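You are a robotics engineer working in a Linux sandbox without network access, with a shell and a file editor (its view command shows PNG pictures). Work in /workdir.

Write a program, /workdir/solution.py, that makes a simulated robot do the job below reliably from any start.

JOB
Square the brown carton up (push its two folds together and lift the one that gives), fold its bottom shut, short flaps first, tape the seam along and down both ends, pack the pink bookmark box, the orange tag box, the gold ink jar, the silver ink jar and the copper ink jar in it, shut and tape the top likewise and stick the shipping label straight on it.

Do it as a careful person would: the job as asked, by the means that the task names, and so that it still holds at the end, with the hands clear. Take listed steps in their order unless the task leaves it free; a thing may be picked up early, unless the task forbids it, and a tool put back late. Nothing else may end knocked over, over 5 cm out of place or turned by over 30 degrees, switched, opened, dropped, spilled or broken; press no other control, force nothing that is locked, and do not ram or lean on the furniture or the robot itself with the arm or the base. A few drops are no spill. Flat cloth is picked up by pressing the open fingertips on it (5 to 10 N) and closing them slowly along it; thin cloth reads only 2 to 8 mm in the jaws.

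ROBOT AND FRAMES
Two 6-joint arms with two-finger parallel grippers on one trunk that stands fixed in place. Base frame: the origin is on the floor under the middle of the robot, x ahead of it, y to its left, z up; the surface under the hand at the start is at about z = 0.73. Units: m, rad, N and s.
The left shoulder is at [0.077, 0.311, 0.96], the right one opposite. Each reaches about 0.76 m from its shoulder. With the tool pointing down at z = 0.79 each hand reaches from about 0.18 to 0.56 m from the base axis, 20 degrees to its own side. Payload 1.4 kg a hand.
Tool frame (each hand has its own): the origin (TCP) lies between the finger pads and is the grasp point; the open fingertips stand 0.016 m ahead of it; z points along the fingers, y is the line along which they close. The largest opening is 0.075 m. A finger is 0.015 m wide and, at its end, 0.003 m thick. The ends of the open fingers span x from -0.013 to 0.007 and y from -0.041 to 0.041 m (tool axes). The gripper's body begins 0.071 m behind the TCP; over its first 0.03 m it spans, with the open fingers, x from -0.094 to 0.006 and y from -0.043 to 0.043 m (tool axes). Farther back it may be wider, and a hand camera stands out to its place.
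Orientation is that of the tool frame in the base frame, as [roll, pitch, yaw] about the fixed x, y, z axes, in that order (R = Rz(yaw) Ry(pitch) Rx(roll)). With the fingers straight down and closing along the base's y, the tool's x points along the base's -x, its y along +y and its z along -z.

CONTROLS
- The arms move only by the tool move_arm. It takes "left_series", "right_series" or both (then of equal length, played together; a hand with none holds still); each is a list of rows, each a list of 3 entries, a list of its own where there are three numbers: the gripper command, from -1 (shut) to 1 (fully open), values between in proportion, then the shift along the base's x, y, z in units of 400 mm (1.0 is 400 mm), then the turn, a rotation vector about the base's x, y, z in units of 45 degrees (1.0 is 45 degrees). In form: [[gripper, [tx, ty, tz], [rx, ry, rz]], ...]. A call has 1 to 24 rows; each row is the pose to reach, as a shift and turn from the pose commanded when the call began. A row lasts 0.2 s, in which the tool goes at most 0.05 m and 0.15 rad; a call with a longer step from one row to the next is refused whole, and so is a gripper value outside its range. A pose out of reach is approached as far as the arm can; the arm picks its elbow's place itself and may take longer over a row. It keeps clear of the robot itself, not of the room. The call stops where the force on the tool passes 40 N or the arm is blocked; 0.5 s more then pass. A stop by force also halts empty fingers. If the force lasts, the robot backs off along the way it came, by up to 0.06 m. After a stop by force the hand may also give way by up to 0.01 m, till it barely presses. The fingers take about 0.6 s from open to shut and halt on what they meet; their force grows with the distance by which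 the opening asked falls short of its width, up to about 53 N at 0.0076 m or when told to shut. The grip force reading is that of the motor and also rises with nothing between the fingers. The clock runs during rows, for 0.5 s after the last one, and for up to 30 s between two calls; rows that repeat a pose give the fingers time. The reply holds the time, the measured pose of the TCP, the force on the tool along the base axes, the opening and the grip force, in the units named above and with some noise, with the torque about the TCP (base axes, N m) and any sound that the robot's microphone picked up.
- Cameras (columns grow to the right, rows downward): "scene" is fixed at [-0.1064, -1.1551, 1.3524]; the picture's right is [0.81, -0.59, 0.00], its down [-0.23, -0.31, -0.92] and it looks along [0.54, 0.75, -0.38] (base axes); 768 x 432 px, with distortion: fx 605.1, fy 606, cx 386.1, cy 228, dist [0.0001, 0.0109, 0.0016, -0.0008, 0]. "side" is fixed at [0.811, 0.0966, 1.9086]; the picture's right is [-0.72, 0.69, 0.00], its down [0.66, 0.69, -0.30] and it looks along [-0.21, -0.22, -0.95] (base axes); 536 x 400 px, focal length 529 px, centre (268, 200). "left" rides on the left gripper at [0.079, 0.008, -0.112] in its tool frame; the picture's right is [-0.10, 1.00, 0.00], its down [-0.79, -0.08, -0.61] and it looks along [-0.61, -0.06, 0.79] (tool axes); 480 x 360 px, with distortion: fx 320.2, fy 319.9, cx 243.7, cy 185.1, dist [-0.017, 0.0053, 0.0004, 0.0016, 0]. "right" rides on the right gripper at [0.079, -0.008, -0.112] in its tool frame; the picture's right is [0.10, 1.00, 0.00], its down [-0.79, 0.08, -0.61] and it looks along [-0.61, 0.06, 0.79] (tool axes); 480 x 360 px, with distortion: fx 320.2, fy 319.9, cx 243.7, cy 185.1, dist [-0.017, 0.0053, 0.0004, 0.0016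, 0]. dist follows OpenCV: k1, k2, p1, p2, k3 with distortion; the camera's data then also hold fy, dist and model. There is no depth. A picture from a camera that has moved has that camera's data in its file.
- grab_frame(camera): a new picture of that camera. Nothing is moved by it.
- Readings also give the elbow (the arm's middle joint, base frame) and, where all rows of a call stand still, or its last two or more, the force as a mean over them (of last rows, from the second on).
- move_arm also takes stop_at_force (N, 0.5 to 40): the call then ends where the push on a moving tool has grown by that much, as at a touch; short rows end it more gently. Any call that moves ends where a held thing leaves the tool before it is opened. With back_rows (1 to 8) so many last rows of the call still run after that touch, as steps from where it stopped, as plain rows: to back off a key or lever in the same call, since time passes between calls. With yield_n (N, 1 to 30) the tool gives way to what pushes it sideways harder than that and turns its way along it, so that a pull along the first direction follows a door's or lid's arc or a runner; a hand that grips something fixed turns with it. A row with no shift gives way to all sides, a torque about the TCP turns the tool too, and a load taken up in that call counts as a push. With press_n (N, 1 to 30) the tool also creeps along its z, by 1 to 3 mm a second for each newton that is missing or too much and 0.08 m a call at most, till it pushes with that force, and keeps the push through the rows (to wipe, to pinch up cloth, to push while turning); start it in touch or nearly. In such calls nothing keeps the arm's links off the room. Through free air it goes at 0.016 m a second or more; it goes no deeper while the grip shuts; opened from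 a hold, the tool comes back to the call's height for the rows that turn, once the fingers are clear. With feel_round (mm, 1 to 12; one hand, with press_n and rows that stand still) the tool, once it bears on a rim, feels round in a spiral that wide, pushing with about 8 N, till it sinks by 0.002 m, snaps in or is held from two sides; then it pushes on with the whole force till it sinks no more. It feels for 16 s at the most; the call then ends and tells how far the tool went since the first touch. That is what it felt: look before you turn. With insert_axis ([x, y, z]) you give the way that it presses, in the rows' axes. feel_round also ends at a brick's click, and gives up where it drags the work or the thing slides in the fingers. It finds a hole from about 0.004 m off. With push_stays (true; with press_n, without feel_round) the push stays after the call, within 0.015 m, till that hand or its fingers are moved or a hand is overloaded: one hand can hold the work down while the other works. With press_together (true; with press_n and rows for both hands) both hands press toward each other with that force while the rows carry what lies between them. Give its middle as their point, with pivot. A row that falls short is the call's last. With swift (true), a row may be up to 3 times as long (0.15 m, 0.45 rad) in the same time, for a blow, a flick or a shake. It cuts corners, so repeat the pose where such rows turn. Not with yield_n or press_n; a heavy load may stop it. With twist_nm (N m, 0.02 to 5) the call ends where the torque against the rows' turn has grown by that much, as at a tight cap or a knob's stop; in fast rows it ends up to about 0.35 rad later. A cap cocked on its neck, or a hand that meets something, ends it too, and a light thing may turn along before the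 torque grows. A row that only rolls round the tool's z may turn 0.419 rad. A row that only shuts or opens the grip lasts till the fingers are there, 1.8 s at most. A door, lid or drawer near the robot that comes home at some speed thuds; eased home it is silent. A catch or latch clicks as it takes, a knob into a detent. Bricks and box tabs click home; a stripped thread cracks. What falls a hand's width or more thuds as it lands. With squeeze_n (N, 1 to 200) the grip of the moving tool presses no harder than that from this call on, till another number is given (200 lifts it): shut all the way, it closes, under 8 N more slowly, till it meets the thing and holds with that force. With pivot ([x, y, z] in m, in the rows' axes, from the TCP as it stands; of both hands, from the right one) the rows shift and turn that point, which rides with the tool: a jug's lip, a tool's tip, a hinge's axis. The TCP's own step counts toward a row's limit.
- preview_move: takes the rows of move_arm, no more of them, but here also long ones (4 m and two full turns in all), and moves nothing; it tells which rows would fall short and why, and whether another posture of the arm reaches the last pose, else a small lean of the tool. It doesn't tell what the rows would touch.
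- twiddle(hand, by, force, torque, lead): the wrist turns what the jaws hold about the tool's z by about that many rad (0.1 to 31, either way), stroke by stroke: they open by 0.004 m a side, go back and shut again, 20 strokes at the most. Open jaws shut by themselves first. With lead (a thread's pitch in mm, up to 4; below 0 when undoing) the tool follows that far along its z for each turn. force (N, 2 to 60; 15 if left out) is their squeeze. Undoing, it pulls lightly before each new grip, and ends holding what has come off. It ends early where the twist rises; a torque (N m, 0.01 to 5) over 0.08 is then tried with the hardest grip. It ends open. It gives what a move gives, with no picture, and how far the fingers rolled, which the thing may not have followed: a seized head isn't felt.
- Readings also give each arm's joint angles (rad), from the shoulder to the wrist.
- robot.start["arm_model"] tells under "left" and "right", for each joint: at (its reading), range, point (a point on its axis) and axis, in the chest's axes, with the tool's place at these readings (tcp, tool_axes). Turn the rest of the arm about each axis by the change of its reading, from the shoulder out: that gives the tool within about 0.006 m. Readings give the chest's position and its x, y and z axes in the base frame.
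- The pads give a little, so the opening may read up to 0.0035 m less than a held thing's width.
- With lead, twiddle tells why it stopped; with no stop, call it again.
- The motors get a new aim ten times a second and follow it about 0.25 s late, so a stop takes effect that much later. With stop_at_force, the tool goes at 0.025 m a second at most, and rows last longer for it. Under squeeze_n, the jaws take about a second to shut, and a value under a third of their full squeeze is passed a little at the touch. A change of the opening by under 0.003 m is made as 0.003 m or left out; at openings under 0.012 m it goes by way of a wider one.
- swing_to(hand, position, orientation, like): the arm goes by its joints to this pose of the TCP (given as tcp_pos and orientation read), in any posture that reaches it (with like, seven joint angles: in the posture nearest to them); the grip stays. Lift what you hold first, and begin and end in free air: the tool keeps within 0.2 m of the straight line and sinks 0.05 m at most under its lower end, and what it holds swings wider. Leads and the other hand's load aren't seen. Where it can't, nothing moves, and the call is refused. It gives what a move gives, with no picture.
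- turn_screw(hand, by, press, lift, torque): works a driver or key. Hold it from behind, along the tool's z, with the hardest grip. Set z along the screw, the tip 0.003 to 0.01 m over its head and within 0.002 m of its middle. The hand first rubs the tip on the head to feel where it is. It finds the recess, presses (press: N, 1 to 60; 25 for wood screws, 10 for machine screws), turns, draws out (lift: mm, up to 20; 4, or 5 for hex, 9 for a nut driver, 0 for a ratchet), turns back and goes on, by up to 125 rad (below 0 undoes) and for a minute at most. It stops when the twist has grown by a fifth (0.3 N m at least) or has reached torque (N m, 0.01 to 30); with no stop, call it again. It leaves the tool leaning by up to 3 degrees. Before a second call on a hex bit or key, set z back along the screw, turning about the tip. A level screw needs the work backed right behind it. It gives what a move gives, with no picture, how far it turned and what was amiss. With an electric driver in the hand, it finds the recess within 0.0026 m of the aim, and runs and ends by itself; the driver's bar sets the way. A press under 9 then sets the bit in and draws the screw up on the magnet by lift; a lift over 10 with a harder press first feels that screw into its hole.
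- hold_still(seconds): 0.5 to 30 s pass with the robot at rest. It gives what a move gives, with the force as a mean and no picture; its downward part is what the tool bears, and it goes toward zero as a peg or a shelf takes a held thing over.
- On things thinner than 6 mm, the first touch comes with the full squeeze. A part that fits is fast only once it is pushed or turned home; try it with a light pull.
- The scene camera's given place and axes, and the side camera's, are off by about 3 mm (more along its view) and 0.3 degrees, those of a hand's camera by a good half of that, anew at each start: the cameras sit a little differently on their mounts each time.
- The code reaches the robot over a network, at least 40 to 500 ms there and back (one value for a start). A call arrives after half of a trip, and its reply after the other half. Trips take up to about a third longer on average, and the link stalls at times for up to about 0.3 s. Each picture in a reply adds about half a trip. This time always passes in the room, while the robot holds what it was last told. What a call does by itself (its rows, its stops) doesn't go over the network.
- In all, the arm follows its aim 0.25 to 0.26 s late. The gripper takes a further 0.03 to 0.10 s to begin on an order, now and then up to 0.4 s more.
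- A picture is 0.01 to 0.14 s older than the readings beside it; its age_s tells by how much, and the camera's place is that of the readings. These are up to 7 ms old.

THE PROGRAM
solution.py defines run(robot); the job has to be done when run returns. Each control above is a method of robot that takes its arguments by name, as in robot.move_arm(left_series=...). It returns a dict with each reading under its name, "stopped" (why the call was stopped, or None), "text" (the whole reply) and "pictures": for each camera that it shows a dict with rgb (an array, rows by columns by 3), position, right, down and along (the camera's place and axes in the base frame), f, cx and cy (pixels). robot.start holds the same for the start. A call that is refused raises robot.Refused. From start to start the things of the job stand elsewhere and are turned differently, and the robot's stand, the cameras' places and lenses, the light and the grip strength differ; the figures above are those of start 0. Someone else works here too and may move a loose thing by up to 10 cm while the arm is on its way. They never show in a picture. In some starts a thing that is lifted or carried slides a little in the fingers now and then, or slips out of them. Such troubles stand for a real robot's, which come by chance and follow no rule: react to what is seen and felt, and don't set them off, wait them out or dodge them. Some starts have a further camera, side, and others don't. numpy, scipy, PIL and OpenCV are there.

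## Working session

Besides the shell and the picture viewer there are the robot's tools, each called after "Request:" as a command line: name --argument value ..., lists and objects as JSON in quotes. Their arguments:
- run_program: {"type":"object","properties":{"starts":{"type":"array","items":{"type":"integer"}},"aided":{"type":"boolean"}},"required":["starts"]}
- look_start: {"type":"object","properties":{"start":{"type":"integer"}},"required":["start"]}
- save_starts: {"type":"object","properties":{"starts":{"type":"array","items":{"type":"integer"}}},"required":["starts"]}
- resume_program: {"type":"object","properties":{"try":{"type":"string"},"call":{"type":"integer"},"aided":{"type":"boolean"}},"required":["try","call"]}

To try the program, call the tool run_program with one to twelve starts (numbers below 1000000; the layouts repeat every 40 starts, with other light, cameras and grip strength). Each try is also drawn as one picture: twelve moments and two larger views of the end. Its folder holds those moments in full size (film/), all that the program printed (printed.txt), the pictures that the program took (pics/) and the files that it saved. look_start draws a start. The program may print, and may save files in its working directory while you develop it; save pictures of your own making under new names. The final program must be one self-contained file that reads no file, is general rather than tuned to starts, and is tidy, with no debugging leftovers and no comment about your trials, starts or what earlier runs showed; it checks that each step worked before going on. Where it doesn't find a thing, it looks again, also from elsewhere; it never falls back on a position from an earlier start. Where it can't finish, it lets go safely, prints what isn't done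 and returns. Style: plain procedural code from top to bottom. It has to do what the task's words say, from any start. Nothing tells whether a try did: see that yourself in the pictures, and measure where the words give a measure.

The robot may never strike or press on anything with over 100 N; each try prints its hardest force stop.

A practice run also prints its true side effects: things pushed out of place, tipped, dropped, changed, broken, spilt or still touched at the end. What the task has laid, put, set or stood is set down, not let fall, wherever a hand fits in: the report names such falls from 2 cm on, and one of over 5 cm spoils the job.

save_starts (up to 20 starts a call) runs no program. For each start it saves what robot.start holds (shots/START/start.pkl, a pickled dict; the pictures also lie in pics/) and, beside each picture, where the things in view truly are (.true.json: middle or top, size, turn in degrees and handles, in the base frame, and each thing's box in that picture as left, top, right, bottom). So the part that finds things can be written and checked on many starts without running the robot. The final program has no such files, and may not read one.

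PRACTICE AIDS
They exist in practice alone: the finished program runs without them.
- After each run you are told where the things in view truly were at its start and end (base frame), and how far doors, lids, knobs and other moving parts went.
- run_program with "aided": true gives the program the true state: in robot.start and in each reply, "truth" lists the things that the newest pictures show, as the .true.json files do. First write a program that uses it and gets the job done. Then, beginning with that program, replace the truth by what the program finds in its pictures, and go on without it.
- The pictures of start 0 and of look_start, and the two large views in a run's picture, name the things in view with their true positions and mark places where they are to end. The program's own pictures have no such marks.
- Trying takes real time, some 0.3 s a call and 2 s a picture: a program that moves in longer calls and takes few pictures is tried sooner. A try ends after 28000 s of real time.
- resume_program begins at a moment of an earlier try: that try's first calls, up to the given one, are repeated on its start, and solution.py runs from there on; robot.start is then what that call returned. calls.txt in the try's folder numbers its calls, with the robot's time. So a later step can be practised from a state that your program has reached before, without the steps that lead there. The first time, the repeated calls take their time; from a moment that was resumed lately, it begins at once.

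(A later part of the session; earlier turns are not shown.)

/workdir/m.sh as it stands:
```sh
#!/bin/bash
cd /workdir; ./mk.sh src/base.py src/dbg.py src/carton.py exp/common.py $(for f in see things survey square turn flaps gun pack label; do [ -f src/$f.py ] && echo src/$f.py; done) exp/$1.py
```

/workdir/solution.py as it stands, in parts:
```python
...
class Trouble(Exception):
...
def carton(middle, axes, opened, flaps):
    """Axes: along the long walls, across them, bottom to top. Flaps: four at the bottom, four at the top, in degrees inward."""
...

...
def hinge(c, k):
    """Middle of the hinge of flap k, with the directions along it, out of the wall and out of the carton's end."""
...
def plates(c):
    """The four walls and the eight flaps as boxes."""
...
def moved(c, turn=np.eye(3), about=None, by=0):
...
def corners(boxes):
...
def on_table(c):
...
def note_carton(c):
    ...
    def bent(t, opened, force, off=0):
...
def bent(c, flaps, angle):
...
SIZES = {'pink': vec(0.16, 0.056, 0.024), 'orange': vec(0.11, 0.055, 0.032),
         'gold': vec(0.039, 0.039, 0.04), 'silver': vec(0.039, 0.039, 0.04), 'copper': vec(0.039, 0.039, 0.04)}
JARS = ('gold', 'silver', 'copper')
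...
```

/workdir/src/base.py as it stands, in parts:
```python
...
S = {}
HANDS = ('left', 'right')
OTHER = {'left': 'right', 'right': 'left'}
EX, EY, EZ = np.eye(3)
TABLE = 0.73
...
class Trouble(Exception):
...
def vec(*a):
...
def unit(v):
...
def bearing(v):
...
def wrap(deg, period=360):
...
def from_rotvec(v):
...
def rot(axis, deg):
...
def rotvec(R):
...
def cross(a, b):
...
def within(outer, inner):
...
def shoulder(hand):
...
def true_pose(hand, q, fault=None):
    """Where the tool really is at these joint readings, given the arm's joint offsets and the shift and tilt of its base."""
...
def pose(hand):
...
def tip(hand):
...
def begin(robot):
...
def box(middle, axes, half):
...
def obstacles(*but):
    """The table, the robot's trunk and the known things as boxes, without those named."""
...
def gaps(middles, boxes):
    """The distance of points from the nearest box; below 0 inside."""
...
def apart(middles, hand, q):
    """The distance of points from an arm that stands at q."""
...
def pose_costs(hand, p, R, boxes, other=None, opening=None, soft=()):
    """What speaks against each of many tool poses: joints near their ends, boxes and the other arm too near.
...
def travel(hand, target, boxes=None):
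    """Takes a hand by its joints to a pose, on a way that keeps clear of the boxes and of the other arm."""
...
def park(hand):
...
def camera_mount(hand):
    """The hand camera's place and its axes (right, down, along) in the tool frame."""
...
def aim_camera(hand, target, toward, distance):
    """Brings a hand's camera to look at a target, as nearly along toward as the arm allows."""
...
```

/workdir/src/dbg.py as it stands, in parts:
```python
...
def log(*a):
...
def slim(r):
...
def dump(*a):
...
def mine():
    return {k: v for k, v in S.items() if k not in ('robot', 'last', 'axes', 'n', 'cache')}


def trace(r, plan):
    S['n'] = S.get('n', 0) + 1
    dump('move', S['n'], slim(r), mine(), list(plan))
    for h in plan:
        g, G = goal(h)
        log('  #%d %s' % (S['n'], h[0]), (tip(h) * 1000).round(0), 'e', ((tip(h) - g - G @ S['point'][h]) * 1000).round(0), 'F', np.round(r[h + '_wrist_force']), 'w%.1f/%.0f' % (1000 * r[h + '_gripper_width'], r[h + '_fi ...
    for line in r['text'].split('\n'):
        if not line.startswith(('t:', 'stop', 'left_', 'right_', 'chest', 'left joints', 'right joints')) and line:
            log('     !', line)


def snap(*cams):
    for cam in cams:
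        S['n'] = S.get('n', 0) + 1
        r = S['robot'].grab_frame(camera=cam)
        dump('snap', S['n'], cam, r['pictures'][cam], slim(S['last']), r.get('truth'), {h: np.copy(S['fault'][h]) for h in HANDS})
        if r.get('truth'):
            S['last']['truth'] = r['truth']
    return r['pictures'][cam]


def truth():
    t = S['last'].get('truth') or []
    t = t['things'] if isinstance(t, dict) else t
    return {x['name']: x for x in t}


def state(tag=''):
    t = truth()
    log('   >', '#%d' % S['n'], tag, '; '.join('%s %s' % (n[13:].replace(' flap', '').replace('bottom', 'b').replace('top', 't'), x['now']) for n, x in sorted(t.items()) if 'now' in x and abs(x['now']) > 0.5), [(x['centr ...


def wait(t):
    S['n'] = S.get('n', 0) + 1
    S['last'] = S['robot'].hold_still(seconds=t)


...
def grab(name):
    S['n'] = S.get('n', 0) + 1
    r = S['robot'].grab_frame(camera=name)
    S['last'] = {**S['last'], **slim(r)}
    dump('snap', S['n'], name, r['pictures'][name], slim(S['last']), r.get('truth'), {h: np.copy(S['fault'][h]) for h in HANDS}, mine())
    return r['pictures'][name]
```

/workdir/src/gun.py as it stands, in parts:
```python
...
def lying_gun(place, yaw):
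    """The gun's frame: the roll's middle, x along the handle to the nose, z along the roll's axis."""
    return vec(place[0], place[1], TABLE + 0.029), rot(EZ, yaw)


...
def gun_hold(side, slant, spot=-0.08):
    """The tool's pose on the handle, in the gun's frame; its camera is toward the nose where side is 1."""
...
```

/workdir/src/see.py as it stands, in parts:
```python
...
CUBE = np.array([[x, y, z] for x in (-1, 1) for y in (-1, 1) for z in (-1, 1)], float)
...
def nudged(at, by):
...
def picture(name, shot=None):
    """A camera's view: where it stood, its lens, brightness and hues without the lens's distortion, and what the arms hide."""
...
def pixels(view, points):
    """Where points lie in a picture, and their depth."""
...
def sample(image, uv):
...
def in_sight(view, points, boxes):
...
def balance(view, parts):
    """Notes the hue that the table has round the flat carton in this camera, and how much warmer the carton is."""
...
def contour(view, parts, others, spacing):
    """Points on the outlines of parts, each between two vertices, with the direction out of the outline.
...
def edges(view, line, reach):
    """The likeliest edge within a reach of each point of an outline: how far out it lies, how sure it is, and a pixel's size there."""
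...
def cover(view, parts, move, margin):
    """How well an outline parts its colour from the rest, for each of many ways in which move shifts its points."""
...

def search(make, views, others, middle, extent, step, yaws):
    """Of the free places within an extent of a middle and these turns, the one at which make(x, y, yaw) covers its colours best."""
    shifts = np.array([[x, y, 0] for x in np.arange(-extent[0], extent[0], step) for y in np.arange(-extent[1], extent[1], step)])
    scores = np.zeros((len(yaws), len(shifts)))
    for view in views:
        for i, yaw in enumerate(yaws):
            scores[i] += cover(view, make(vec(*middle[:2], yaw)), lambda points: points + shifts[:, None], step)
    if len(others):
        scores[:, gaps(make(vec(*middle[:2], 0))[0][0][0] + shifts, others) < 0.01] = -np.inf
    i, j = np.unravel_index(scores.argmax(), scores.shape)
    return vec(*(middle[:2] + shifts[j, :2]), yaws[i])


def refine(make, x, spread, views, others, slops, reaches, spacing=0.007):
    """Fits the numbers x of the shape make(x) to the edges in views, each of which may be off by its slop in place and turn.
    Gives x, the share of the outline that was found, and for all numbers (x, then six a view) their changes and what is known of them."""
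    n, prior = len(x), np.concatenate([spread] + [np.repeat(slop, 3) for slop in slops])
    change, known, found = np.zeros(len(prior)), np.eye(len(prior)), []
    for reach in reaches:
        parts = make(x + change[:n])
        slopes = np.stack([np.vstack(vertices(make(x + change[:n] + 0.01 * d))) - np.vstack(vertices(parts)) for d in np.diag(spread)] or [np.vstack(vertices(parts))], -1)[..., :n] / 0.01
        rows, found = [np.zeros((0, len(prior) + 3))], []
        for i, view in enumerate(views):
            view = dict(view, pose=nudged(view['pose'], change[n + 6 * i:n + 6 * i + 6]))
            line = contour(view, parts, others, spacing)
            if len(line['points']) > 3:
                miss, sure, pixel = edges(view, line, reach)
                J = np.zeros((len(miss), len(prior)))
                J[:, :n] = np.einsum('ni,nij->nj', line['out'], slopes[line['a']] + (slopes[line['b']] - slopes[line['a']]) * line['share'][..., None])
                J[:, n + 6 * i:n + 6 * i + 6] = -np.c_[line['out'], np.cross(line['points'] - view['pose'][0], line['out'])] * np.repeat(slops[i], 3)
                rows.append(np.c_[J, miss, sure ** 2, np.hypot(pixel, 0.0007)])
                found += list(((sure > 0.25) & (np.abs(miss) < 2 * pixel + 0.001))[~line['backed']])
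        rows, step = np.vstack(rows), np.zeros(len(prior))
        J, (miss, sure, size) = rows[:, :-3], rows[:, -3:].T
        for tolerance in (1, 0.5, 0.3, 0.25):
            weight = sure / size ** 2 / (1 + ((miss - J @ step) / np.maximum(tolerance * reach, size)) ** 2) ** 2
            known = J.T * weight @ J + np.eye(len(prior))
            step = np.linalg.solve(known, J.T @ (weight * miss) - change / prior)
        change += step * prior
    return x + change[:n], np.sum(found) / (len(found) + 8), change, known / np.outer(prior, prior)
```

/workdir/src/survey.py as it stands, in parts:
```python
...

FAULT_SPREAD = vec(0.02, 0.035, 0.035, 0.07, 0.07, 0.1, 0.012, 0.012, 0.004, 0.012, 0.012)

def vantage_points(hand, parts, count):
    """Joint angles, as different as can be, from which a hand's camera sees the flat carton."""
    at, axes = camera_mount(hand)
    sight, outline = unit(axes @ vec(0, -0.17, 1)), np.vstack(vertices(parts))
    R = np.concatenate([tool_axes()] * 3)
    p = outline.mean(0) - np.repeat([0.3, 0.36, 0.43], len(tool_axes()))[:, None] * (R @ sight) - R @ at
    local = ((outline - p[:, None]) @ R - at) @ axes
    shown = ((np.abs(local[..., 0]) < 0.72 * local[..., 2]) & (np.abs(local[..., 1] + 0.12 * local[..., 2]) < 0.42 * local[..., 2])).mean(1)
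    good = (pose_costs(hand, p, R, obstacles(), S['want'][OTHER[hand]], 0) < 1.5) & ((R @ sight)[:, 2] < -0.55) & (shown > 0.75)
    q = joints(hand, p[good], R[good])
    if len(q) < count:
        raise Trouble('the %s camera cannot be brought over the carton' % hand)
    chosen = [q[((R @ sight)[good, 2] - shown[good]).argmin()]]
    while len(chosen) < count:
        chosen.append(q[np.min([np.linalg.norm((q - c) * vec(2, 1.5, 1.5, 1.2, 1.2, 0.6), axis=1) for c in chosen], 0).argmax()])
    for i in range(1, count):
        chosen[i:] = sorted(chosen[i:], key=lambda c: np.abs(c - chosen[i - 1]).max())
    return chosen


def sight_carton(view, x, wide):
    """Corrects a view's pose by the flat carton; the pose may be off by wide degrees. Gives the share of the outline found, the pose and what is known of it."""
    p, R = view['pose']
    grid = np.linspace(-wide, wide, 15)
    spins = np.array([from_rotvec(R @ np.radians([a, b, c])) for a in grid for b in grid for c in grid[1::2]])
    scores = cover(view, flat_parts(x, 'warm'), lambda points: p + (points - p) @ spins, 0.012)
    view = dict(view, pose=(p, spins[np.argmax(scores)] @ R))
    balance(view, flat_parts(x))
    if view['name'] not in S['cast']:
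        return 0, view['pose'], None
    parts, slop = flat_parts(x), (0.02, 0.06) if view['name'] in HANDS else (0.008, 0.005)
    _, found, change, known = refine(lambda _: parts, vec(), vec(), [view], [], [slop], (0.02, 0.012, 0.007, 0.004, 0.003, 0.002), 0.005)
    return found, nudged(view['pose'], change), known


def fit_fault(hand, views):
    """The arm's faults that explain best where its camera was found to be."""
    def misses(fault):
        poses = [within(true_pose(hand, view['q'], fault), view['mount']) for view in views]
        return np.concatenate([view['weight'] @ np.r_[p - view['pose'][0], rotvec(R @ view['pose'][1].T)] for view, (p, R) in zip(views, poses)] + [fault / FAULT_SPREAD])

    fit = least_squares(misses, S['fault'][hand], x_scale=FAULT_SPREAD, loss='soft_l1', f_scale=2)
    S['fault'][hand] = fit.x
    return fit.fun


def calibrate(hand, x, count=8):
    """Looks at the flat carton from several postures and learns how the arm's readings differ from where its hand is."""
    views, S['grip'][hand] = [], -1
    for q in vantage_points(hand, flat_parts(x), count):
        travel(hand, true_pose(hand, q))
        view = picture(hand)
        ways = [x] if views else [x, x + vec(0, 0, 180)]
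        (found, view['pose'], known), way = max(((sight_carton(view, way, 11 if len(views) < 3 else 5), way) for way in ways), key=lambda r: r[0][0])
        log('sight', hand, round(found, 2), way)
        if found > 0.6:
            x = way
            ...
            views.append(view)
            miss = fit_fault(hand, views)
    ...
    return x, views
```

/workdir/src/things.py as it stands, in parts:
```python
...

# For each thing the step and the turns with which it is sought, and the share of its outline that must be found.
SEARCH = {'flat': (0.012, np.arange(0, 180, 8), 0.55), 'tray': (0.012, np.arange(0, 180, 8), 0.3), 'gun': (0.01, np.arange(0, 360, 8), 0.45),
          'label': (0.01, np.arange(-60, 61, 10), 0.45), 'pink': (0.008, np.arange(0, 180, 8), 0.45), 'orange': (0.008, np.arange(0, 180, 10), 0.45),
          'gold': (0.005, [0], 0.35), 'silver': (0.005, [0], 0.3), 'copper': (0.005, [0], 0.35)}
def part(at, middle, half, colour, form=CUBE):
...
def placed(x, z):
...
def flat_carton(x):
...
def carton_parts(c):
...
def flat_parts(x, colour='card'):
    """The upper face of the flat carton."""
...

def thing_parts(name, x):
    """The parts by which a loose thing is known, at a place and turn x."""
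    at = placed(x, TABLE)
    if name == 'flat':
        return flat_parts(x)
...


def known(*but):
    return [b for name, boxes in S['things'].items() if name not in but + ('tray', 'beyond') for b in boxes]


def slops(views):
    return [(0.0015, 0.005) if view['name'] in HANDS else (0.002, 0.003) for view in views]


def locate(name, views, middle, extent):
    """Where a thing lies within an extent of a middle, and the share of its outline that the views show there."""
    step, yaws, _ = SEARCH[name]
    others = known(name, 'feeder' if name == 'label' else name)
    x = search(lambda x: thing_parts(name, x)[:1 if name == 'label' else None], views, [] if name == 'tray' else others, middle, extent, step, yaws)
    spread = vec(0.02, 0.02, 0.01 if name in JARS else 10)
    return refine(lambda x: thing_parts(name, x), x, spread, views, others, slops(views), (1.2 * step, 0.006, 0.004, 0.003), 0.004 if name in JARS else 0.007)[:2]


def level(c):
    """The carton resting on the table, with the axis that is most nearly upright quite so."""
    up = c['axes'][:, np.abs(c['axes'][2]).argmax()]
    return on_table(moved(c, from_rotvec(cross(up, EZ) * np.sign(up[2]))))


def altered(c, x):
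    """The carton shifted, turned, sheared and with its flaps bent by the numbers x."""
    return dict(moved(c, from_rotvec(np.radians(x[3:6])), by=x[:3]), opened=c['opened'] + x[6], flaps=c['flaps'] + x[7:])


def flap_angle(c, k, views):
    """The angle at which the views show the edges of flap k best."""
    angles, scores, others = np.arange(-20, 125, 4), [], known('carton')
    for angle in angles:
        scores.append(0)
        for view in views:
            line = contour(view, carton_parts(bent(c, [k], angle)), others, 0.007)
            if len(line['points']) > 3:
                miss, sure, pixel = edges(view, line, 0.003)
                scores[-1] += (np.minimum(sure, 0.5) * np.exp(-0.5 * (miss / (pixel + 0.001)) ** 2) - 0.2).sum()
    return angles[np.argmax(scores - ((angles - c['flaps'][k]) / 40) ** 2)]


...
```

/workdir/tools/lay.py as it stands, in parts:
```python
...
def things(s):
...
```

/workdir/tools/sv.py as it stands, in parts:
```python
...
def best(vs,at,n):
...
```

```bash
cd /workdir && python3 - <<'EOF'
import re
s=open('src/see.py').read()
a=s.index('def search('); b=s.index('def refine(')
s=s[:a]+'''def search(make, views, others, middle, extent, step, yaws, count=1):
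    """Of the free places within an extent of a middle and these turns, those few at which make(x, y, yaw) covers its colours best."""
    shifts = np.array([[x, y, 0] for x in np.arange(-extent[0], extent[0], step) for y in np.arange(-extent[1], extent[1], step)])
    scores, peaks = np.zeros((len(yaws), len(shifts))), []
    for view in views:
        for i, yaw in enumerate(yaws):
            scores[i] += cover(view, make(vec(*middle[:2], yaw)), lambda points: points + shifts[:, None], step)
    if len(others):
        scores[:, gaps(make(vec(*middle[:2], 0))[0][0][0] + shifts, others) < 0.01] = -np.inf
    for _ in range(count):
        i, j = np.unravel_index(scores.argmax(), scores.shape)
        peaks.append(vec(*(middle[:2] + shifts[j, :2]), yaws[i]))
        scores[np.ix_(np.abs(wrap(np.asarray(yaws) - yaws[i])) < 25, np.linalg.norm(shifts - shifts[j], axis=1) < 3 * step)] = -np.inf
    return peaks


'''+s[b:]
open('src/see.py','w').write(s)

s=open('src/things.py').read()
a=s.index('def known(')
s=s[:a]+'''def known(*but):
    """The boxes of the things that may hide others."""
    return [b for name, boxes in S['things'].items() if name not in but + ('tray', 'beyond') for b in boxes]


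def slops(views):
    return [(0.0015, 0.005) if view['name'] in HANDS else (0.002, 0.003) for view in views]


def doubt(information, yaw):
    """How far a fitted thing's outline may be off, from what is known of its place and, at this index, its turn."""
    spread = np.sqrt(np.diag(np.linalg.inv(information)))
    return max(spread[0], spread[1], 0.0015 * spread[yaw])


def fit_thing(name, x, views, rise=0.0):
    """Fits a thing near x in the two views that show that place best: its place and turn, and whether it was seen well."""
    def worth(view):
        at = vec(x[0], x[1], TABLE + 0.03)
        sight = at - view['pose'][0]
        return in_sight(view, at + CUBE * vec(0.04, 0.04, 0), []).mean() * view['K'][0, 0] * sight[2] ** 2 / np.linalg.norm(sight) ** 3

    views = sorted(views, key=worth)[::-1][:2]
    views = [view for view in views if worth(view) >= 0.5 * worth(views[0])]
    step, _, need = SEARCH[name]
    x, found, _, information = refine(lambda x: thing_parts(name, x, rise), x, vec(0.02, 0.02, 0.01 if name in JARS else 10), views, known(name), slops(views),
                                      (1.2 * step, 0.006, 0.004, 0.003), 0.004 if name in JARS else 0.007)
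    log('  fit', name, x, 'found %.2f doubt %.1f' % (found, 1000 * doubt(information, 2)), [(v['name'], int(worth(v))) for v in views], error(name, x))
    return x, (found / need if doubt(information, 2) < 0.004 and worth(views[0]) > 450 else min(found / need, 0.99))


def locate(name, views, middle, extent):
    step, yaws, _ = SEARCH[name]
    peaks = search(lambda x: thing_parts(name, x)[:1 if name == 'label' else None], views, [] if name == 'tray' else known(name), middle, extent, step, yaws, 3)
    fits = [fit_thing(name, x, views) for x in peaks]
    return max(zip(fits, (1.25, 1.05, 1)), key=lambda f: f[0][1] * f[1])[0]


def note(name, x, rise=0.0):
    """Keeps a thing's place and turn, and the room that it takes."""
    S['at'][name] = x
    if name == 'gun':
        p, G = lying_gun(x)
        S['things'][name] = [box(p, G, [0.05, 0.05, 0.027]), box(p + G @ vec(0.085, -0.04, 0), G, [0.032, 0.024, 0.027]),
                             box(p + G @ vec(-0.125, -0.025, 0), G, [0.065, 0.011, 0.015])]
    elif name == 'label':
        S['things'][name] = [part(placed(x, TABLE), vec(0.033, 0, 0.0375), (0.059, 0.06, 0.0375), None)[0]]
    elif name == 'tray':
        S['things'][name] = [thing_parts(name, x)[0][0]]
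    else:
        foot = TABLE + rise + (0.004 if gaps(vec(x[0], x[1], TABLE), S['things']['tray']) <= 0 else 0)
        S['things'][name] = [box(*placed(x, foot + SIZES[name][2] / 2), SIZES[name] / 2)]


def look_down(target, lean=0.0):
    """A view from above a place, by the camera of the nearer hand."""
    hand = 'left' if target[1] > -0.08 else 'right'
    if np.linalg.norm((tip(OTHER[hand]) - target)[:2]) < 0.25:
        park(OTHER[hand])
    S['grip'][hand] = -1
    aim_camera(hand, vec(target[0], target[1], TABLE + 0.02), lean * EY - EZ, 0.34)
    return picture(hand)


def seek(name, views):
    """Finds a loose thing on the table. Till the views show it well, more are taken: from above its likeliest place, and all over the table."""
    S['things'].pop(name, None)
    spots = sorted([vec(x, y, 0) for x in (0.38, 0.58) for y in (-0.55, -0.2, 0.15)], key=lambda p: np.linalg.norm((p - S['at'].get(name, 0 * p))[:2]))
    for k in range(9):
        x, sureness = locate(name, views, vec(0.5, -0.18), (0.32, 0.62))
        if sureness >= 1:
            return note(name, x)
        views.append(look_down(spots[k // 2] if k % 2 else vec(x[0], x[1], 0), 0.25 * (0, 1, -1)[k // 2 % 3]))
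    raise Trouble('the %s is not to be found' % TITLES[name])


def recheck(name, hand):
    """Looks at a thing again from the hand that hovers over it. Gives the rigid motion by which it is off, or None if that is more than a little."""
    old, views = S['at'][name], [picture(hand)]
    x, sureness = fit_thing(name, old, views)
    if sureness < 1.2:
        x, sureness = max((x, sureness), locate(name, views, old, (0.12, 0.12)), key=lambda f: f[1])
    if sureness >= 1:
        note(name, x)
    else:
        seek(name, views + [picture(camera) for camera in S['fixed']])
    x = S['at'][name]
    turn = rot(EZ, 0 if name in JARS else wrap(x[2] - old[2], 180 if name in SIZES else 360))
    if sureness >= 1 and np.linalg.norm((x - old)[:2]) < 0.012 and turn[0, 0] > 0.99:
        return vec(x[0], x[1], 0) - turn @ vec(old[0], old[1], 0), turn


def level(c):
    """The carton resting on the table, with the axis that is most nearly upright quite so."""
    up = c['axes'][:, np.abs(c['axes'][2]).argmax()]
    return on_table(moved(c, from_rotvec(cross(up, EZ) * np.sign(up[2]))))


def altered(c, x):
    """The carton shifted, turned, sheared and with its flaps bent by the numbers x."""
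    return dict(moved(c, from_rotvec(np.radians(x[3:6])), by=x[:3]), opened=c['opened'] + x[6], flaps=c['flaps'] + x[7:])


def flap_angle(c, k, views):
    """The angle at which the views show the edges of flap k best."""
    angles, others = np.arange(-20, 125, 4), known('carton')
    scores = -((angles - c['flaps'][k]) / 30) ** 2
    for i, angle in enumerate(angles):
        for view in views:
            line = contour(view, carton_parts(bent(c, [k], angle)), others, 0.007)
            if len(line['points']) > 3:
                miss, sure, pixel = edges(view, line, 0.003)
                scores[i] += (np.minimum(sure, 0.5) * np.exp(-0.5 * (miss / (pixel + 0.001)) ** 2) - 0.2).sum()
    return angles[scores.argmax()]


def fit_carton(c, views, wide=False):
    """The carton as the views show it near where it is thought to be, and the share of its outline that they show there."""
    c = level(c)
    if wide:
        x = search(lambda x: carton_parts(moved(c, rot(EZ, x[2]))), views, [], c['middle'], (0.13, 0.13), 0.012, np.arange(-42, 43, 7))[0]
        c = moved(c, rot(EZ, x[2]), by=vec(*(x[:2] - c['middle'][:2]), 0))
    spread = np.r_[0.015, 0.015, 0.001, 0.3, 0.3, 5, 0.3 if c['flaps'].max() > 80 else 4, np.where(c['flaps'] > 80, 0.01, 3)]
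    x, found, _, information = refine(lambda x: carton_parts(altered(c, x)), np.zeros(15), spread, views, known('carton'), slops(views), (0.018, 0.012, 0.007, 0.004, 0.003))
    return level(altered(c, x)), found * min(1, 0.005 / doubt(information, 5))


def carton_in_sight(hand):
    """The share of the carton's corners that a free hand's camera has before it."""
    place, axes = within(pose(hand), camera_mount(hand))
    x, y, z = ((corners(plates(S['carton'])) - place) @ axes).T
    return 0 if S['push'][hand].any() or len(S['held'][hand]) else np.mean((z > 0.06) & (np.abs(x) < 0.7 * z) & (y > -0.52 * z) & (y < 0.3 * z))


def see_carton(*guesses, loose=(), free=None):
    """Looks where the carton is, and at what angles its loose flaps stand. Gives the number of the guess that fits.
    Where the views leave a doubt it looks again with every camera, and then from elsewhere with a free hand."""
    guesses, hand = guesses or [S['carton']], max(HANDS, key=carton_in_sight)
    names = ['scene'] + [hand] * int(carton_in_sight(hand) > 0.25)
    views = [picture(name) for name in names]
    for effort in range(4 if free else 2):
        fits = [fit_carton(c, views) + (i,) for i, c in enumerate(guesses)]
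        if max(fit[1] for fit in fits) < 0.75:
            fits += [fit_carton(c, views, True) + (i,) for i, c in enumerate(guesses)]
        c, found, i = max(fits, key=lambda fit: fit[1])
        for k in loose:
            c = bent(c, [k], flap_angle(c, k, views))
        if len(loose):
            c, found = fit_carton(c, views)
        c = judge(c, found, i, views)
        if found > 0.6 - 0.04 * effort:
            note_carton(c)
            return i
        if effort == 0:
            views += [picture(name) for name in S['fixed'] if name not in names]
        elif free:
            aim_camera(free, c['middle'], unit(c['middle'] - shoulder(free)) * (effort - 1) - EZ, 0.42)
            views.append(picture(free))
    raise Trouble('the carton is not as it should be')
'''
s=s.replace('''def thing_parts(name, x):
    """The parts by which a loose thing is known, at a place and turn x."""
    at = placed(x, TABLE)''','''def thing_parts(name, x, rise=0.0):
    """The parts by which a loose thing is known, at a place and turn x."""
    at = placed(x, TABLE + rise)''')
s=s.replace("# For each thing the step","TITLES = {'flat': 'flat carton', 'tray': 'tray', 'gun': 'tape gun', 'label': 'shipping label', 'pink': 'pink bookmark box', 'orange': 'orange tag box',\n          'gold': 'gold ink jar', 'silver': 'silver ink jar', 'copper': 'copper ink jar'}\n# For each thing the step")
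open('src/things.py','w').write(s)

s=open('src/survey.py').read()
s=s.replace("0.012, 0.012, 0.004, 0.012, 0.012)","0.018, 0.014, 0.004, 0.012, 0.012)")
s=s.replace("good = (pose_costs(hand, p, R, obstacles(), S['want'][OTHER[hand]], 0) < 1.5)","good = (pose_costs(hand, p, R, obstacles(), S['want'][OTHER[hand]], 0) < 1.0) & (p[:, 2] > TABLE + 0.15)")
a=s.index('def calibrate(')
s=s[:a]+'''def calibrate(hand, x):
    """Looks at the flat carton from several postures and learns how the arm's readings differ from where its hand is.
    Gives the carton's place and turn, with its two ends told apart."""
    views, S['grip'][hand], S['fault'][hand] = [], -1, np.zeros(11)
    for q in vantage_points(hand, flat_parts(x), 8):
        travel(hand, true_pose(hand, q))
        view = picture(hand)
        ways = [x] if views else [x, x + vec(0, 0, 180)]
        (found, view['pose'], information), way = max(((sight_carton(view, way, 11 if len(views) < 3 else 5), way) for way in ways), key=lambda r: r[0][0])
        log('sight', hand, round(found, 2), way)
        if found > 0.6:
            x = way
            view['weight'] = np.linalg.inv(np.linalg.cholesky(4 * np.linalg.inv(information) + np.diag(np.repeat([0.001, 0.003], 3) ** 2)))
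            views.append(view)
            fit_fault(hand, views)
    log('   fault', np.round(S['fault'][hand] * np.r_[[57.3] * 6, [1000] * 3, 57.3, 57.3], 1))
    if len(views) < 5:
        raise Trouble('the %s camera does not see the flat carton well' % hand)
    return x


def find_flat(views):
    """The flat carton's place and turn, and the share of its outline that the views show."""
    step, yaws, _ = SEARCH['flat']
    x = search(lambda x: flat_parts(x, 'warm'), views, [], vec(0.48, -0.2), (0.25, 0.35), step, yaws)[0]
    for view in views:
        balance(view, flat_parts(x))
    return max((refine(flat_parts, x + vec(0, 0, a), vec(0.02, 0.02, 5), views, [], slops(views), (0.015, 0.008, 0.004, 0.003))[:2] for a in (0, 180)), key=lambda fit: fit[1])


def table_edge(views):
    """Where the table's front edge runs: the line across the base's x, before the tray, at which the views' brightness steps most."""
    xs, ys = np.arange(0.1, corners(S['things']['tray'])[:, 0].min() - 0.005, 0.002), np.arange(-0.65, 0.35, 0.02)
    points, scores = np.stack(np.broadcast_arrays(xs[:, None], ys, TABLE), -1), 0
    for view in views:
        before, behind = [sample(view['look'], pixels(view, points + side * EX)[0]) for side in (-0.004, 0.004)]
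        shown = in_sight(view, points.reshape(-1, 3), known()).reshape(points.shape[:2])
        scores += (np.minimum(np.linalg.norm(behind - before, axis=-1) / (behind + before + 1)[..., 0], 0.2) * shown).sum(1)
    log('edge', xs[scores.argmax()], xs[-1], (scores / scores.max() * 9).astype(int)[::3])
    return xs[scores.argmax()]


def survey():
    """Calibrates the arms and cameras on the flat carton and finds the things of the job."""
    S['things'], S['nudge'], S['cast'] = {'beyond': [box([0.7, 0, TABLE], np.eye(3), [0.5, 1, 0.11])]}, {}, {}
    for hand in HANDS:
        park(hand)
    fixed = [picture(name) for name in S['fixed']]
    x, found = find_flat(fixed)
    if found < SEARCH['flat'][2]:
        x, found = find_flat([look_down(vec(0.45, -0.2, 0))])
    log('flat', x, found, error('flat', x))
    if found < SEARCH['flat'][2]:
        raise Trouble('the flat carton is not to be found')
    S['things']['beyond'].append(box([x[0] + 0.55, 0, 0.9], np.eye(3), [0.25, 1, 0.2]))
    views = []
    for hand, spots in (('right', [(0.05, -0.33)]), ('left', [(-0.04, 0.34), (0.14, 0.3)])):
        x = calibrate(hand, x)
        views += [look_down(vec(x[0] + ahead, x[1] + aside, 0), hand=hand) for ahead, aside in spots]
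    for view in fixed:
        _, (p, R), _ = sight_carton(view, x, 1)
        S['nudge'][view['name']] = np.r_[p - view['pose'][0], rotvec(R @ view['pose'][1].T)]
    views += [picture(name) for name in S['fixed']]
    now, sureness = fit_thing('flat', x, views[3:4])
    if sureness < 0.9 or np.linalg.norm((now - x)[:2]) > 0.008:
        raise Trouble('the flat carton was moved')
    note_carton(flat_carton(x))
    for name in ('gun', 'label', 'tray') + tuple(SIZES)[:3] + ('copper', 'silver'):
        seek(name, views)
    S['edge'], S['home'] = table_edge(views), S['at']['gun']
    side = corners(S['things']['tray'])[:, 1].max()
    S['things']['beyond'] = [box([S['edge'] + 0.7, 0, TABLE], np.eye(3), [0.25, 1, 0.3]), box([0.7, side + 0.32, TABLE], np.eye(3), [0.5, 0.3, 0.11])]
'''
s=s.replace("_, found, change, known = refine","_, found, change, information = refine").replace("return found, nudged(view['pose'], change), known","return found, nudged(view['pose'], change), information")
s=s.replace('''    fit = least_squares(misses, S['fault'][hand], x_scale=FAULT_SPREAD, loss='soft_l1', f_scale=2)
    S['fault'][hand] = fit.x
    return fit.fun''','''    S['fault'][hand] = least_squares(misses, S['fault'][hand], x_scale=FAULT_SPREAD, loss='soft_l1', f_scale=2).x''')
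open('src/survey.py','w').write(s)

s=open('src/things.py').read()
s=s.replace('''def look_down(target, lean=0.0):
    """A view from above a place, by the camera of the nearer hand."""
    hand = 'left' if target[1] > -0.08 else 'right\'''','''def look_down(target, lean=0.0, hand=None):
    """A view from above a place, by the camera of the nearer hand."""
    hand = hand or ('left' if target[1] > -0.08 else 'right')''')
open('src/things.py','w').write(s)

s=open('src/see.py').read()
s=s.replace("change, known, found = np.zeros(len(prior)), np.eye(len(prior)), []","change = np.zeros(len(prior))").replace("known = J.T * weight","information = J.T * weight").replace("np.linalg.solve(known,","np.linalg.solve(information,").replace("change, known / np.outer","change, information / np.outer")
open('src/see.py','w').write(s)

s=open('src/base.py').read()
s=s.replace("things={}, cast={}","things={}, at={}, cast={}")
open('src/base.py','w').write(s)

s=open('src/gun.py').read()
a=s.index('def lying_gun('); b=s.index('def gun_hold(')
s=s[:a]+'''def lying_gun(x):
    """The gun's frame: the roll's middle, x along the handle to the nose, z along the roll's axis."""
    return placed(x, TABLE + 0.029)


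'''+s[b:]
open('src/gun.py','w').write(s)
EOF
cat > exp/common.py <<'EOF'


SIDES = ('front', 'left', 'back', 'right')
NAMES = {'pink': 'pink bookmark box', 'orange': 'orange tag box', 'gold': 'gold ink jar', 'silver': 'silver ink jar', 'copper': 'copper ink jar'}

def yawed(deg):
    return rot(EZ, deg)

def truth_carton(t):
    """the carton in its own labelling, from the truth"""
    c = S.get('own') or carton([0, 0, 0], np.eye(3), 2, np.zeros(8))
    c = carton([0, 0, 0], np.eye(3), c['opened'], c['flaps'].copy())
    for n, s, o in (('back', -1, 180), ('left', 1, 0), ('right', 1, 0)):
        if 'brown carton %s wall' % n in t: c['opened'] = o + s * t['brown carton %s wall' % n]['now']
    names = ['brown carton %s wall' % s for s in SIDES] + ['brown carton %s %s flap' % (s, e) for e in ('bottom', 'top') for s in SIDES]
    names[0] = 'brown carton'
    for k in range(8):
        if names[4 + k] in t: c['flaps'][k] = t[names[4 + k]]['now']
    P, Q = [], []
    for i, (n, b) in enumerate(zip(names, plates(c))):
        if n in t:
            P.append(b[0]); Q.append(t[n]['centre'])
            if i > 3: P.append(hinge(c, i - 4)[0]); Q.append(t[n]['pivot'])
    if len(P) < 4: return None
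    P, Q = np.array(P), np.array(Q)
    R = Rotation.align_vectors(Q - Q.mean(0), P - P.mean(0))[0].as_matrix()
    c.update(axes=R, middle=Q.mean(0) - R @ P.mean(0))
    S['own'] = c
    return c

def true_x(name, t=None):
    t = S.get('seen', {}) if t is None else t
    if name == 'flat':
        c = truth_carton(t)
        return None if c is None else vec(*c['middle'][:2], bearing(c['axes'][:, 0]))
    full = {'gun': 'red tape gun', 'label': 'shipping label', **NAMES}.get(name)
    if full in t:
        x = t[full]; p = vec(*x['centre'])
        if name == 'gun': p = p + yawed(x['yaw']) @ vec(.039, .005, 0)
        return vec(p[0], p[1], x['yaw'] + (90 if name == 'label' else 0))

def error(name, x):
    t = true_x(name)
    return '' if t is None else 'ERR %.0f %.0f %.0f' % (*(1000 * (x - t)[:2]), 0 if name in JARS else wrap(x[2] - t[2], 360 if name in ('gun', 'flat') else 180))

def judge(c, found, i, views):
    t = truth_carton(S.get('fresh', {}))
    text = ''
    if t is not None:
        flip = np.diag(c['axes'].T @ t['axes']).round()
        text = 'ERR %s rot %s open %.0f flaps %s' % ((1000 * (c['middle'] - t['middle'])).round(0), np.degrees(rotvec(c['axes'] @ t['axes'].T)).round(0), c['opened'] - t['opened'], t['flaps'].round(0))
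    log('  see #%d' % S.get('n', 0), i, [v['name'][:2] for v in views], 'found %.2f' % found, (1000 * c['middle']).round(0), 'yaw %.0f open %.0f' % (bearing(c['axes'][:, 0]), c['opened']), c['flaps'].round(0), text)
    return c
EOF
python3 - <<'EOF'
s=open('/workdir/src/dbg.py').read()
s=s.replace("""    S['last'] = {**S['last'], **slim(r)}
    dump(""","""    S['last'] = {**S['last'], **slim(r)}
    S.setdefault('seen', {}).update(truth()); S.setdefault('fresh', {}).update(truth())
    dump(""")
s=s.replace("""    dump('move', S['n'], slim(r), mine(), list(plan))
""","""    S['fresh'] = {}
    dump('move', S['n'], slim(r), mine(), list(plan))
""")
s=s.replace("('robot', 'last', 'axes', 'n', 'cache')","('robot', 'last', 'axes', 'n', 'cache', 'seen', 'fresh')")
a=s.index('def snap('); b=s.index('def truth(')
s=s[:a]+s[b:]
a=s.index('def state('); b=s.index('def wait(')
s=s[:a]+s[b:]
open('/workdir/src/dbg.py','w').write(s)
EOF
cat > exp/c2.py <<'EOF'


def run(robot):
    begin(robot)
    try:
        survey()
    except Trouble as t:
        print('TROUBLE', t)
    for n, x in S['at'].items():
        log('FINAL', n, x, error(n, x))
EOF
./m.sh c2; cat mk.sh lg.sh cl.sh last.sh; python3 -c "import ast;ast.parse(open('solution.py').read())"
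```

```text
#!/bin/bash
cd /workdir
cat "$@" > solution.py
python3 -m py_compile solution.py
#!/bin/bash
cd /workdir; d=$(ls -d runs/* | tail -1); echo $d; grep -E "${1:-.}" $d/log.txt | sed -e "s, w \[[^]]*\],," -e "s, fit .*,," | cut -c1-150 | tail -${2:-200}
#!/bin/bash
r=$(ls -d runs/*/ | tail -1)
grep -E "carton|MARK|!|^tuck|^crease|^bear${1:+|$1}" $r/log.txt | sed -E 's/ w \[[^]]*\]//; s/fit.*//; s/\[ *(8|9)[0-9]\. +(8|9)[0-9]\. +(8|9)[0-9]\. +(8|9)[0-9]\./[/; s/   > //; s/ carton//' | cut -c1-130 | uniq -f1
#!/bin/bash
# last.sh [cols] [width] [grep pattern]
cd /workdir; d=$(ls -d runs/* | tail -1); echo $d
python3 tools/mos.py v/a.png ${1:-4} ${2:-480} $(ls $d/pics/*png | grep -v /000_ | grep -E "${3:-.}")
```

Request:
run_program --starts '[77,57]' --aided true

```text
start 77: the program ran to its end; ended at 109 s after 49 calls; force stops 0; side effects: none; picture: runs/071_start77/film.png
truly, at the start (base frame, m): brown carton middle [0.46, -0.155, 0.732], turned -90.0 degrees; pink bookmark box middle [0.385, 0.105, 0.746], turned -90.0 degrees; brown carton inside top [0.415, -0.155, 0.808], turned -90.0 degrees; orange tag box middle [0.47, 0.105, 0.75], turned -90.0 degrees; gold ink jar middle [0.548, 0.169, 0.754], turned -90.0 degrees; silver ink jar middle [0.548, 0.105, 0.754], turned -90.0 degrees; copper ink jar middle [0.548, 0.041, 0.754], turned -90.0 degrees; shipping label middle [0.677, 0.04, 0.805], turned -90.0 degrees; brown carton front bottom flap middle [0.371, -0.155, 0.732], turned to 0.0 degrees (shut 90.0, open 0.0); brown carton left bottom flap middle [0.375, -0.12, 0.738], turned to 0.0 degrees (shut 90.0, open 0.0); brown carton back bottom flap middle [0.371, -0.305, 0.741], turned to 0.0 degrees (shut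 90.0, open 0.0); brown carton left wall middle [0.46, -0.12, 0.738], turned to 2.0 degrees (shut 90.0, open 0.0); brown carton right bottom flap middle [0.375, -0.34, 0.734], turned to -0.0 degrees (shut 90.0, open 0.0); brown carton back wall middle [0.46, -0.305, 0.741], turned to 178.0 degrees (shut 90.0, open 0.0); brown carton right wall middle [0.46, -0.34, 0.734], turned to 2.0 degrees (shut 90.0, open 0.0); brown carton left top flap middle [0.545, -0.12, 0.738], turned to 0.0 degrees (shut 90.0, open 0.0)
truly, at the end (base frame, m): pink bookmark box middle [0.385, 0.105, 0.746], turned -90.0 degrees; brown carton inside top [0.415, -0.155, 0.808], turned -90.0 degrees; orange tag box middle [0.47, 0.105, 0.75], turned -90.0 degrees; gold ink jar middle [0.548, 0.169, 0.754], turned -90.0 degrees; silver ink jar middle [0.548, 0.105, 0.754], turned -90.0 degrees; copper ink jar middle [0.548, 0.041, 0.754], turned -90.0 degrees; shipping label middle [0.677, 0.04, 0.805], turned -90.0 degrees; red tape gun middle [0.53, -0.55, 0.759], turned 10.0 degrees; label feeder middle [0.71, 0.04, 0.767], turned -90.0 degrees; order tray middle [0.465, 0.105, 0.735], turned -90.0 degrees; brown carton left top flap middle [0.545, -0.12, 0.738], turned to 0.0 degrees (shut 90.0, open 0.0); brown carton left wall middle [0.46, -0.12, 0.738], turned to 2.0 degrees (shut 90.0, open 0.0); brown carton front top flap middle [0.549, -0.155, 0.732], turned to 0.0 degrees (shut 90.0, open 0.0); brown carton right wall middle [0.46, -0.34, 0.734], turned to 2.0 degrees (shut 90.0, open 0.0); brown carton right bottom flap middle [0.375, -0.34, 0.734], turned to -0.0 degrees (shut 90.0, open 0.0); brown carton right top flap middle [0.545, -0.34, 0.734], turned to -0.0 degrees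 (shut 90.0, open 0.0)
truly, parts that move: brown carton front bottom flap turns from 90 (shut) to 0 (open) degrees: 0 at the start, 0 to 0 on the way, 0 at the end; brown carton left bottom flap turns from 90 (shut) to 0 (open) degrees: 0 at the start, 0 to 0 on the way, 0 at the end; brown carton back bottom flap turns from 90 (shut) to 0 (open) degrees: 0 at the start, 0 to 0 on the way, 0 at the end; brown carton left wall turns from 90 (shut) to 0 (open) degrees: 2 at the start, 2 to 2 on the way, 2 at the end; brown carton right bottom flap turns from 90 (shut) to 0 (open) degrees: -0 at the start, -0 to -0 on the way, -0 at the end; brown carton back wall turns from 90 (shut) to 0 (open) degrees: 178 at the start, 178 to 178 on the way, 178 at the end; brown carton right wall turns from 90 (shut) to 0 (open) degrees: 2 at the start, 2 to 2 on the way, 2 at the end; brown carton left top flap turns from 90 (shut) to 0 (open) degrees: 0 at the start, 0 to 0 on the way, 0 at the end

start 57: the program ran to its end; ended at 114 s after 50 calls; force stops 0; side effects: none; picture: runs/071_start57/film.png
truly, at the start (base frame, m): pink bookmark box middle [0.278, 0.007, 0.746], turned -90.0 degrees; brown carton inside top [0.307, -0.238, 0.808], turned -99.0 degrees; orange tag box middle [0.363, 0.006, 0.75], turned -90.0 degrees; gold ink jar middle [0.441, 0.07, 0.754], turned -90.0 degrees; silver ink jar middle [0.441, 0.006, 0.754], turned -90.0 degrees; copper ink jar middle [0.441, -0.058, 0.754], turned -90.0 degrees; shipping label middle [0.586, -0.064, 0.805], turned -92.0 degrees; brown carton left bottom flap middle [0.272, -0.197, 0.738], turned to 0.0 degrees (shut 90.0, open 0.0); brown carton left wall middle [0.356, -0.211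, 0.738], turned to 2.0 degrees (shut 90.0, open 0.0); brown carton front bottom flap middle [0.263, -0.231, 0.732], turned to 0.0 degrees (shut 90.0, open 0.0); brown carton left top flap middle [0.44, -0.225, 0.738], turned to 0.0 degrees (shut 90.0, open 0.0); brown carton back bottom flap middle [0.239, -0.379, 0.741], turned to 0.0 degrees (shut 90.0, open 0.0); brown carton back wall middle [0.326, -0.394, 0.741], turned to 178.0 degrees (shut 90.0, open 0.0); brown carton front top flap middle [0.438, -0.26, 0.732], turned to 0.0 degrees (shut 90.0, open 0.0); brown carton right bottom flap middle [0.237, -0.415, 0.734], turned to -0.0 degrees (shut 90.0, open 0.0); brown carton right wall middle [0.321, -0.428, 0.734], turned to 2.0 degrees (shut 90.0, open 0.0)
truly, at the end (base frame, m): brown carton middle [0.351, -0.246, 0.732], turned -99.0 degrees; pink bookmark box middle [0.278, 0.007, 0.746], turned -90.0 degrees; brown carton inside top [0.307, -0.238, 0.808], turned -99.0 degrees; orange tag box middle [0.363, 0.006, 0.75], turned -90.0 degrees; gold ink jar middle [0.441, 0.07, 0.754], turned -90.0 degrees; silver ink jar middle [0.441, 0.006, 0.754], turned -90.0 degrees; copper ink jar middle [0.441, -0.058, 0.754], turned -90.0 degrees; shipping label middle [0.586, -0.064, 0.805], turned -92.0 degrees; red tape gun middle [0.423, -0.632, 0.759], turned 25.0 degrees; order tray middle [0.358, 0.006, 0.735], turned -90.0 degrees; label feeder middle [0.619, -0.065, 0.767], turned -92.0 degrees; brown carton right top flap middle [0.404, -0.442, 0.734], turned to -0.0 degrees (shut 90.0, open 0.0); brown carton right wall middle [0.321, -0.428, 0.734], turned to 2.0 degrees (shut 90.0, open 0.0); brown carton back top flap middle [0.414, -0.408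, 0.741], turned to 0.0 degrees (shut 90.0, open 0.0); brown carton back wall middle [0.326, -0.394, 0.741], turned to 178.0 degrees (shut 90.0, open 0.0); brown carton right bottom flap middle [0.237, -0.415, 0.734], turned to -0.0 degrees (shut 90.0, open 0.0)
truly, parts that move: brown carton left bottom flap turns from 90 (shut) to 0 (open) degrees: 0 at the start, 0 to 0 on the way, 0 at the end; brown carton left wall turns from 90 (shut) to 0 (open) degrees: 2 at the start, 2 to 2 on the way, 2 at the end; brown carton front bottom flap turns from 90 (shut) to 0 (open) degrees: 0 at the start, 0 to 0 on the way, 0 at the end; brown carton left top flap turns from 90 (shut) to 0 (open) degrees: 0 at the start, 0 to 0 on the way, 0 at the end; brown carton back bottom flap turns from 90 (shut) to 0 (open) degrees: 0 at the start, 0 to 0 on the way, 0 at the end; brown carton back wall turns from 90 (shut) to 0 (open) degrees: 178 at the start, 178 to 178 on the way, 178 at the end; brown carton front top flap turns from 90 (shut) to 0 (open) degrees: 0 at the start, 0 to 0 on the way, 0 at the end; brown carton right bottom flap turns from 90 (shut) to 0 (open) degrees: -0 at the start, -0 to -0 on the way, -0 at the end
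```

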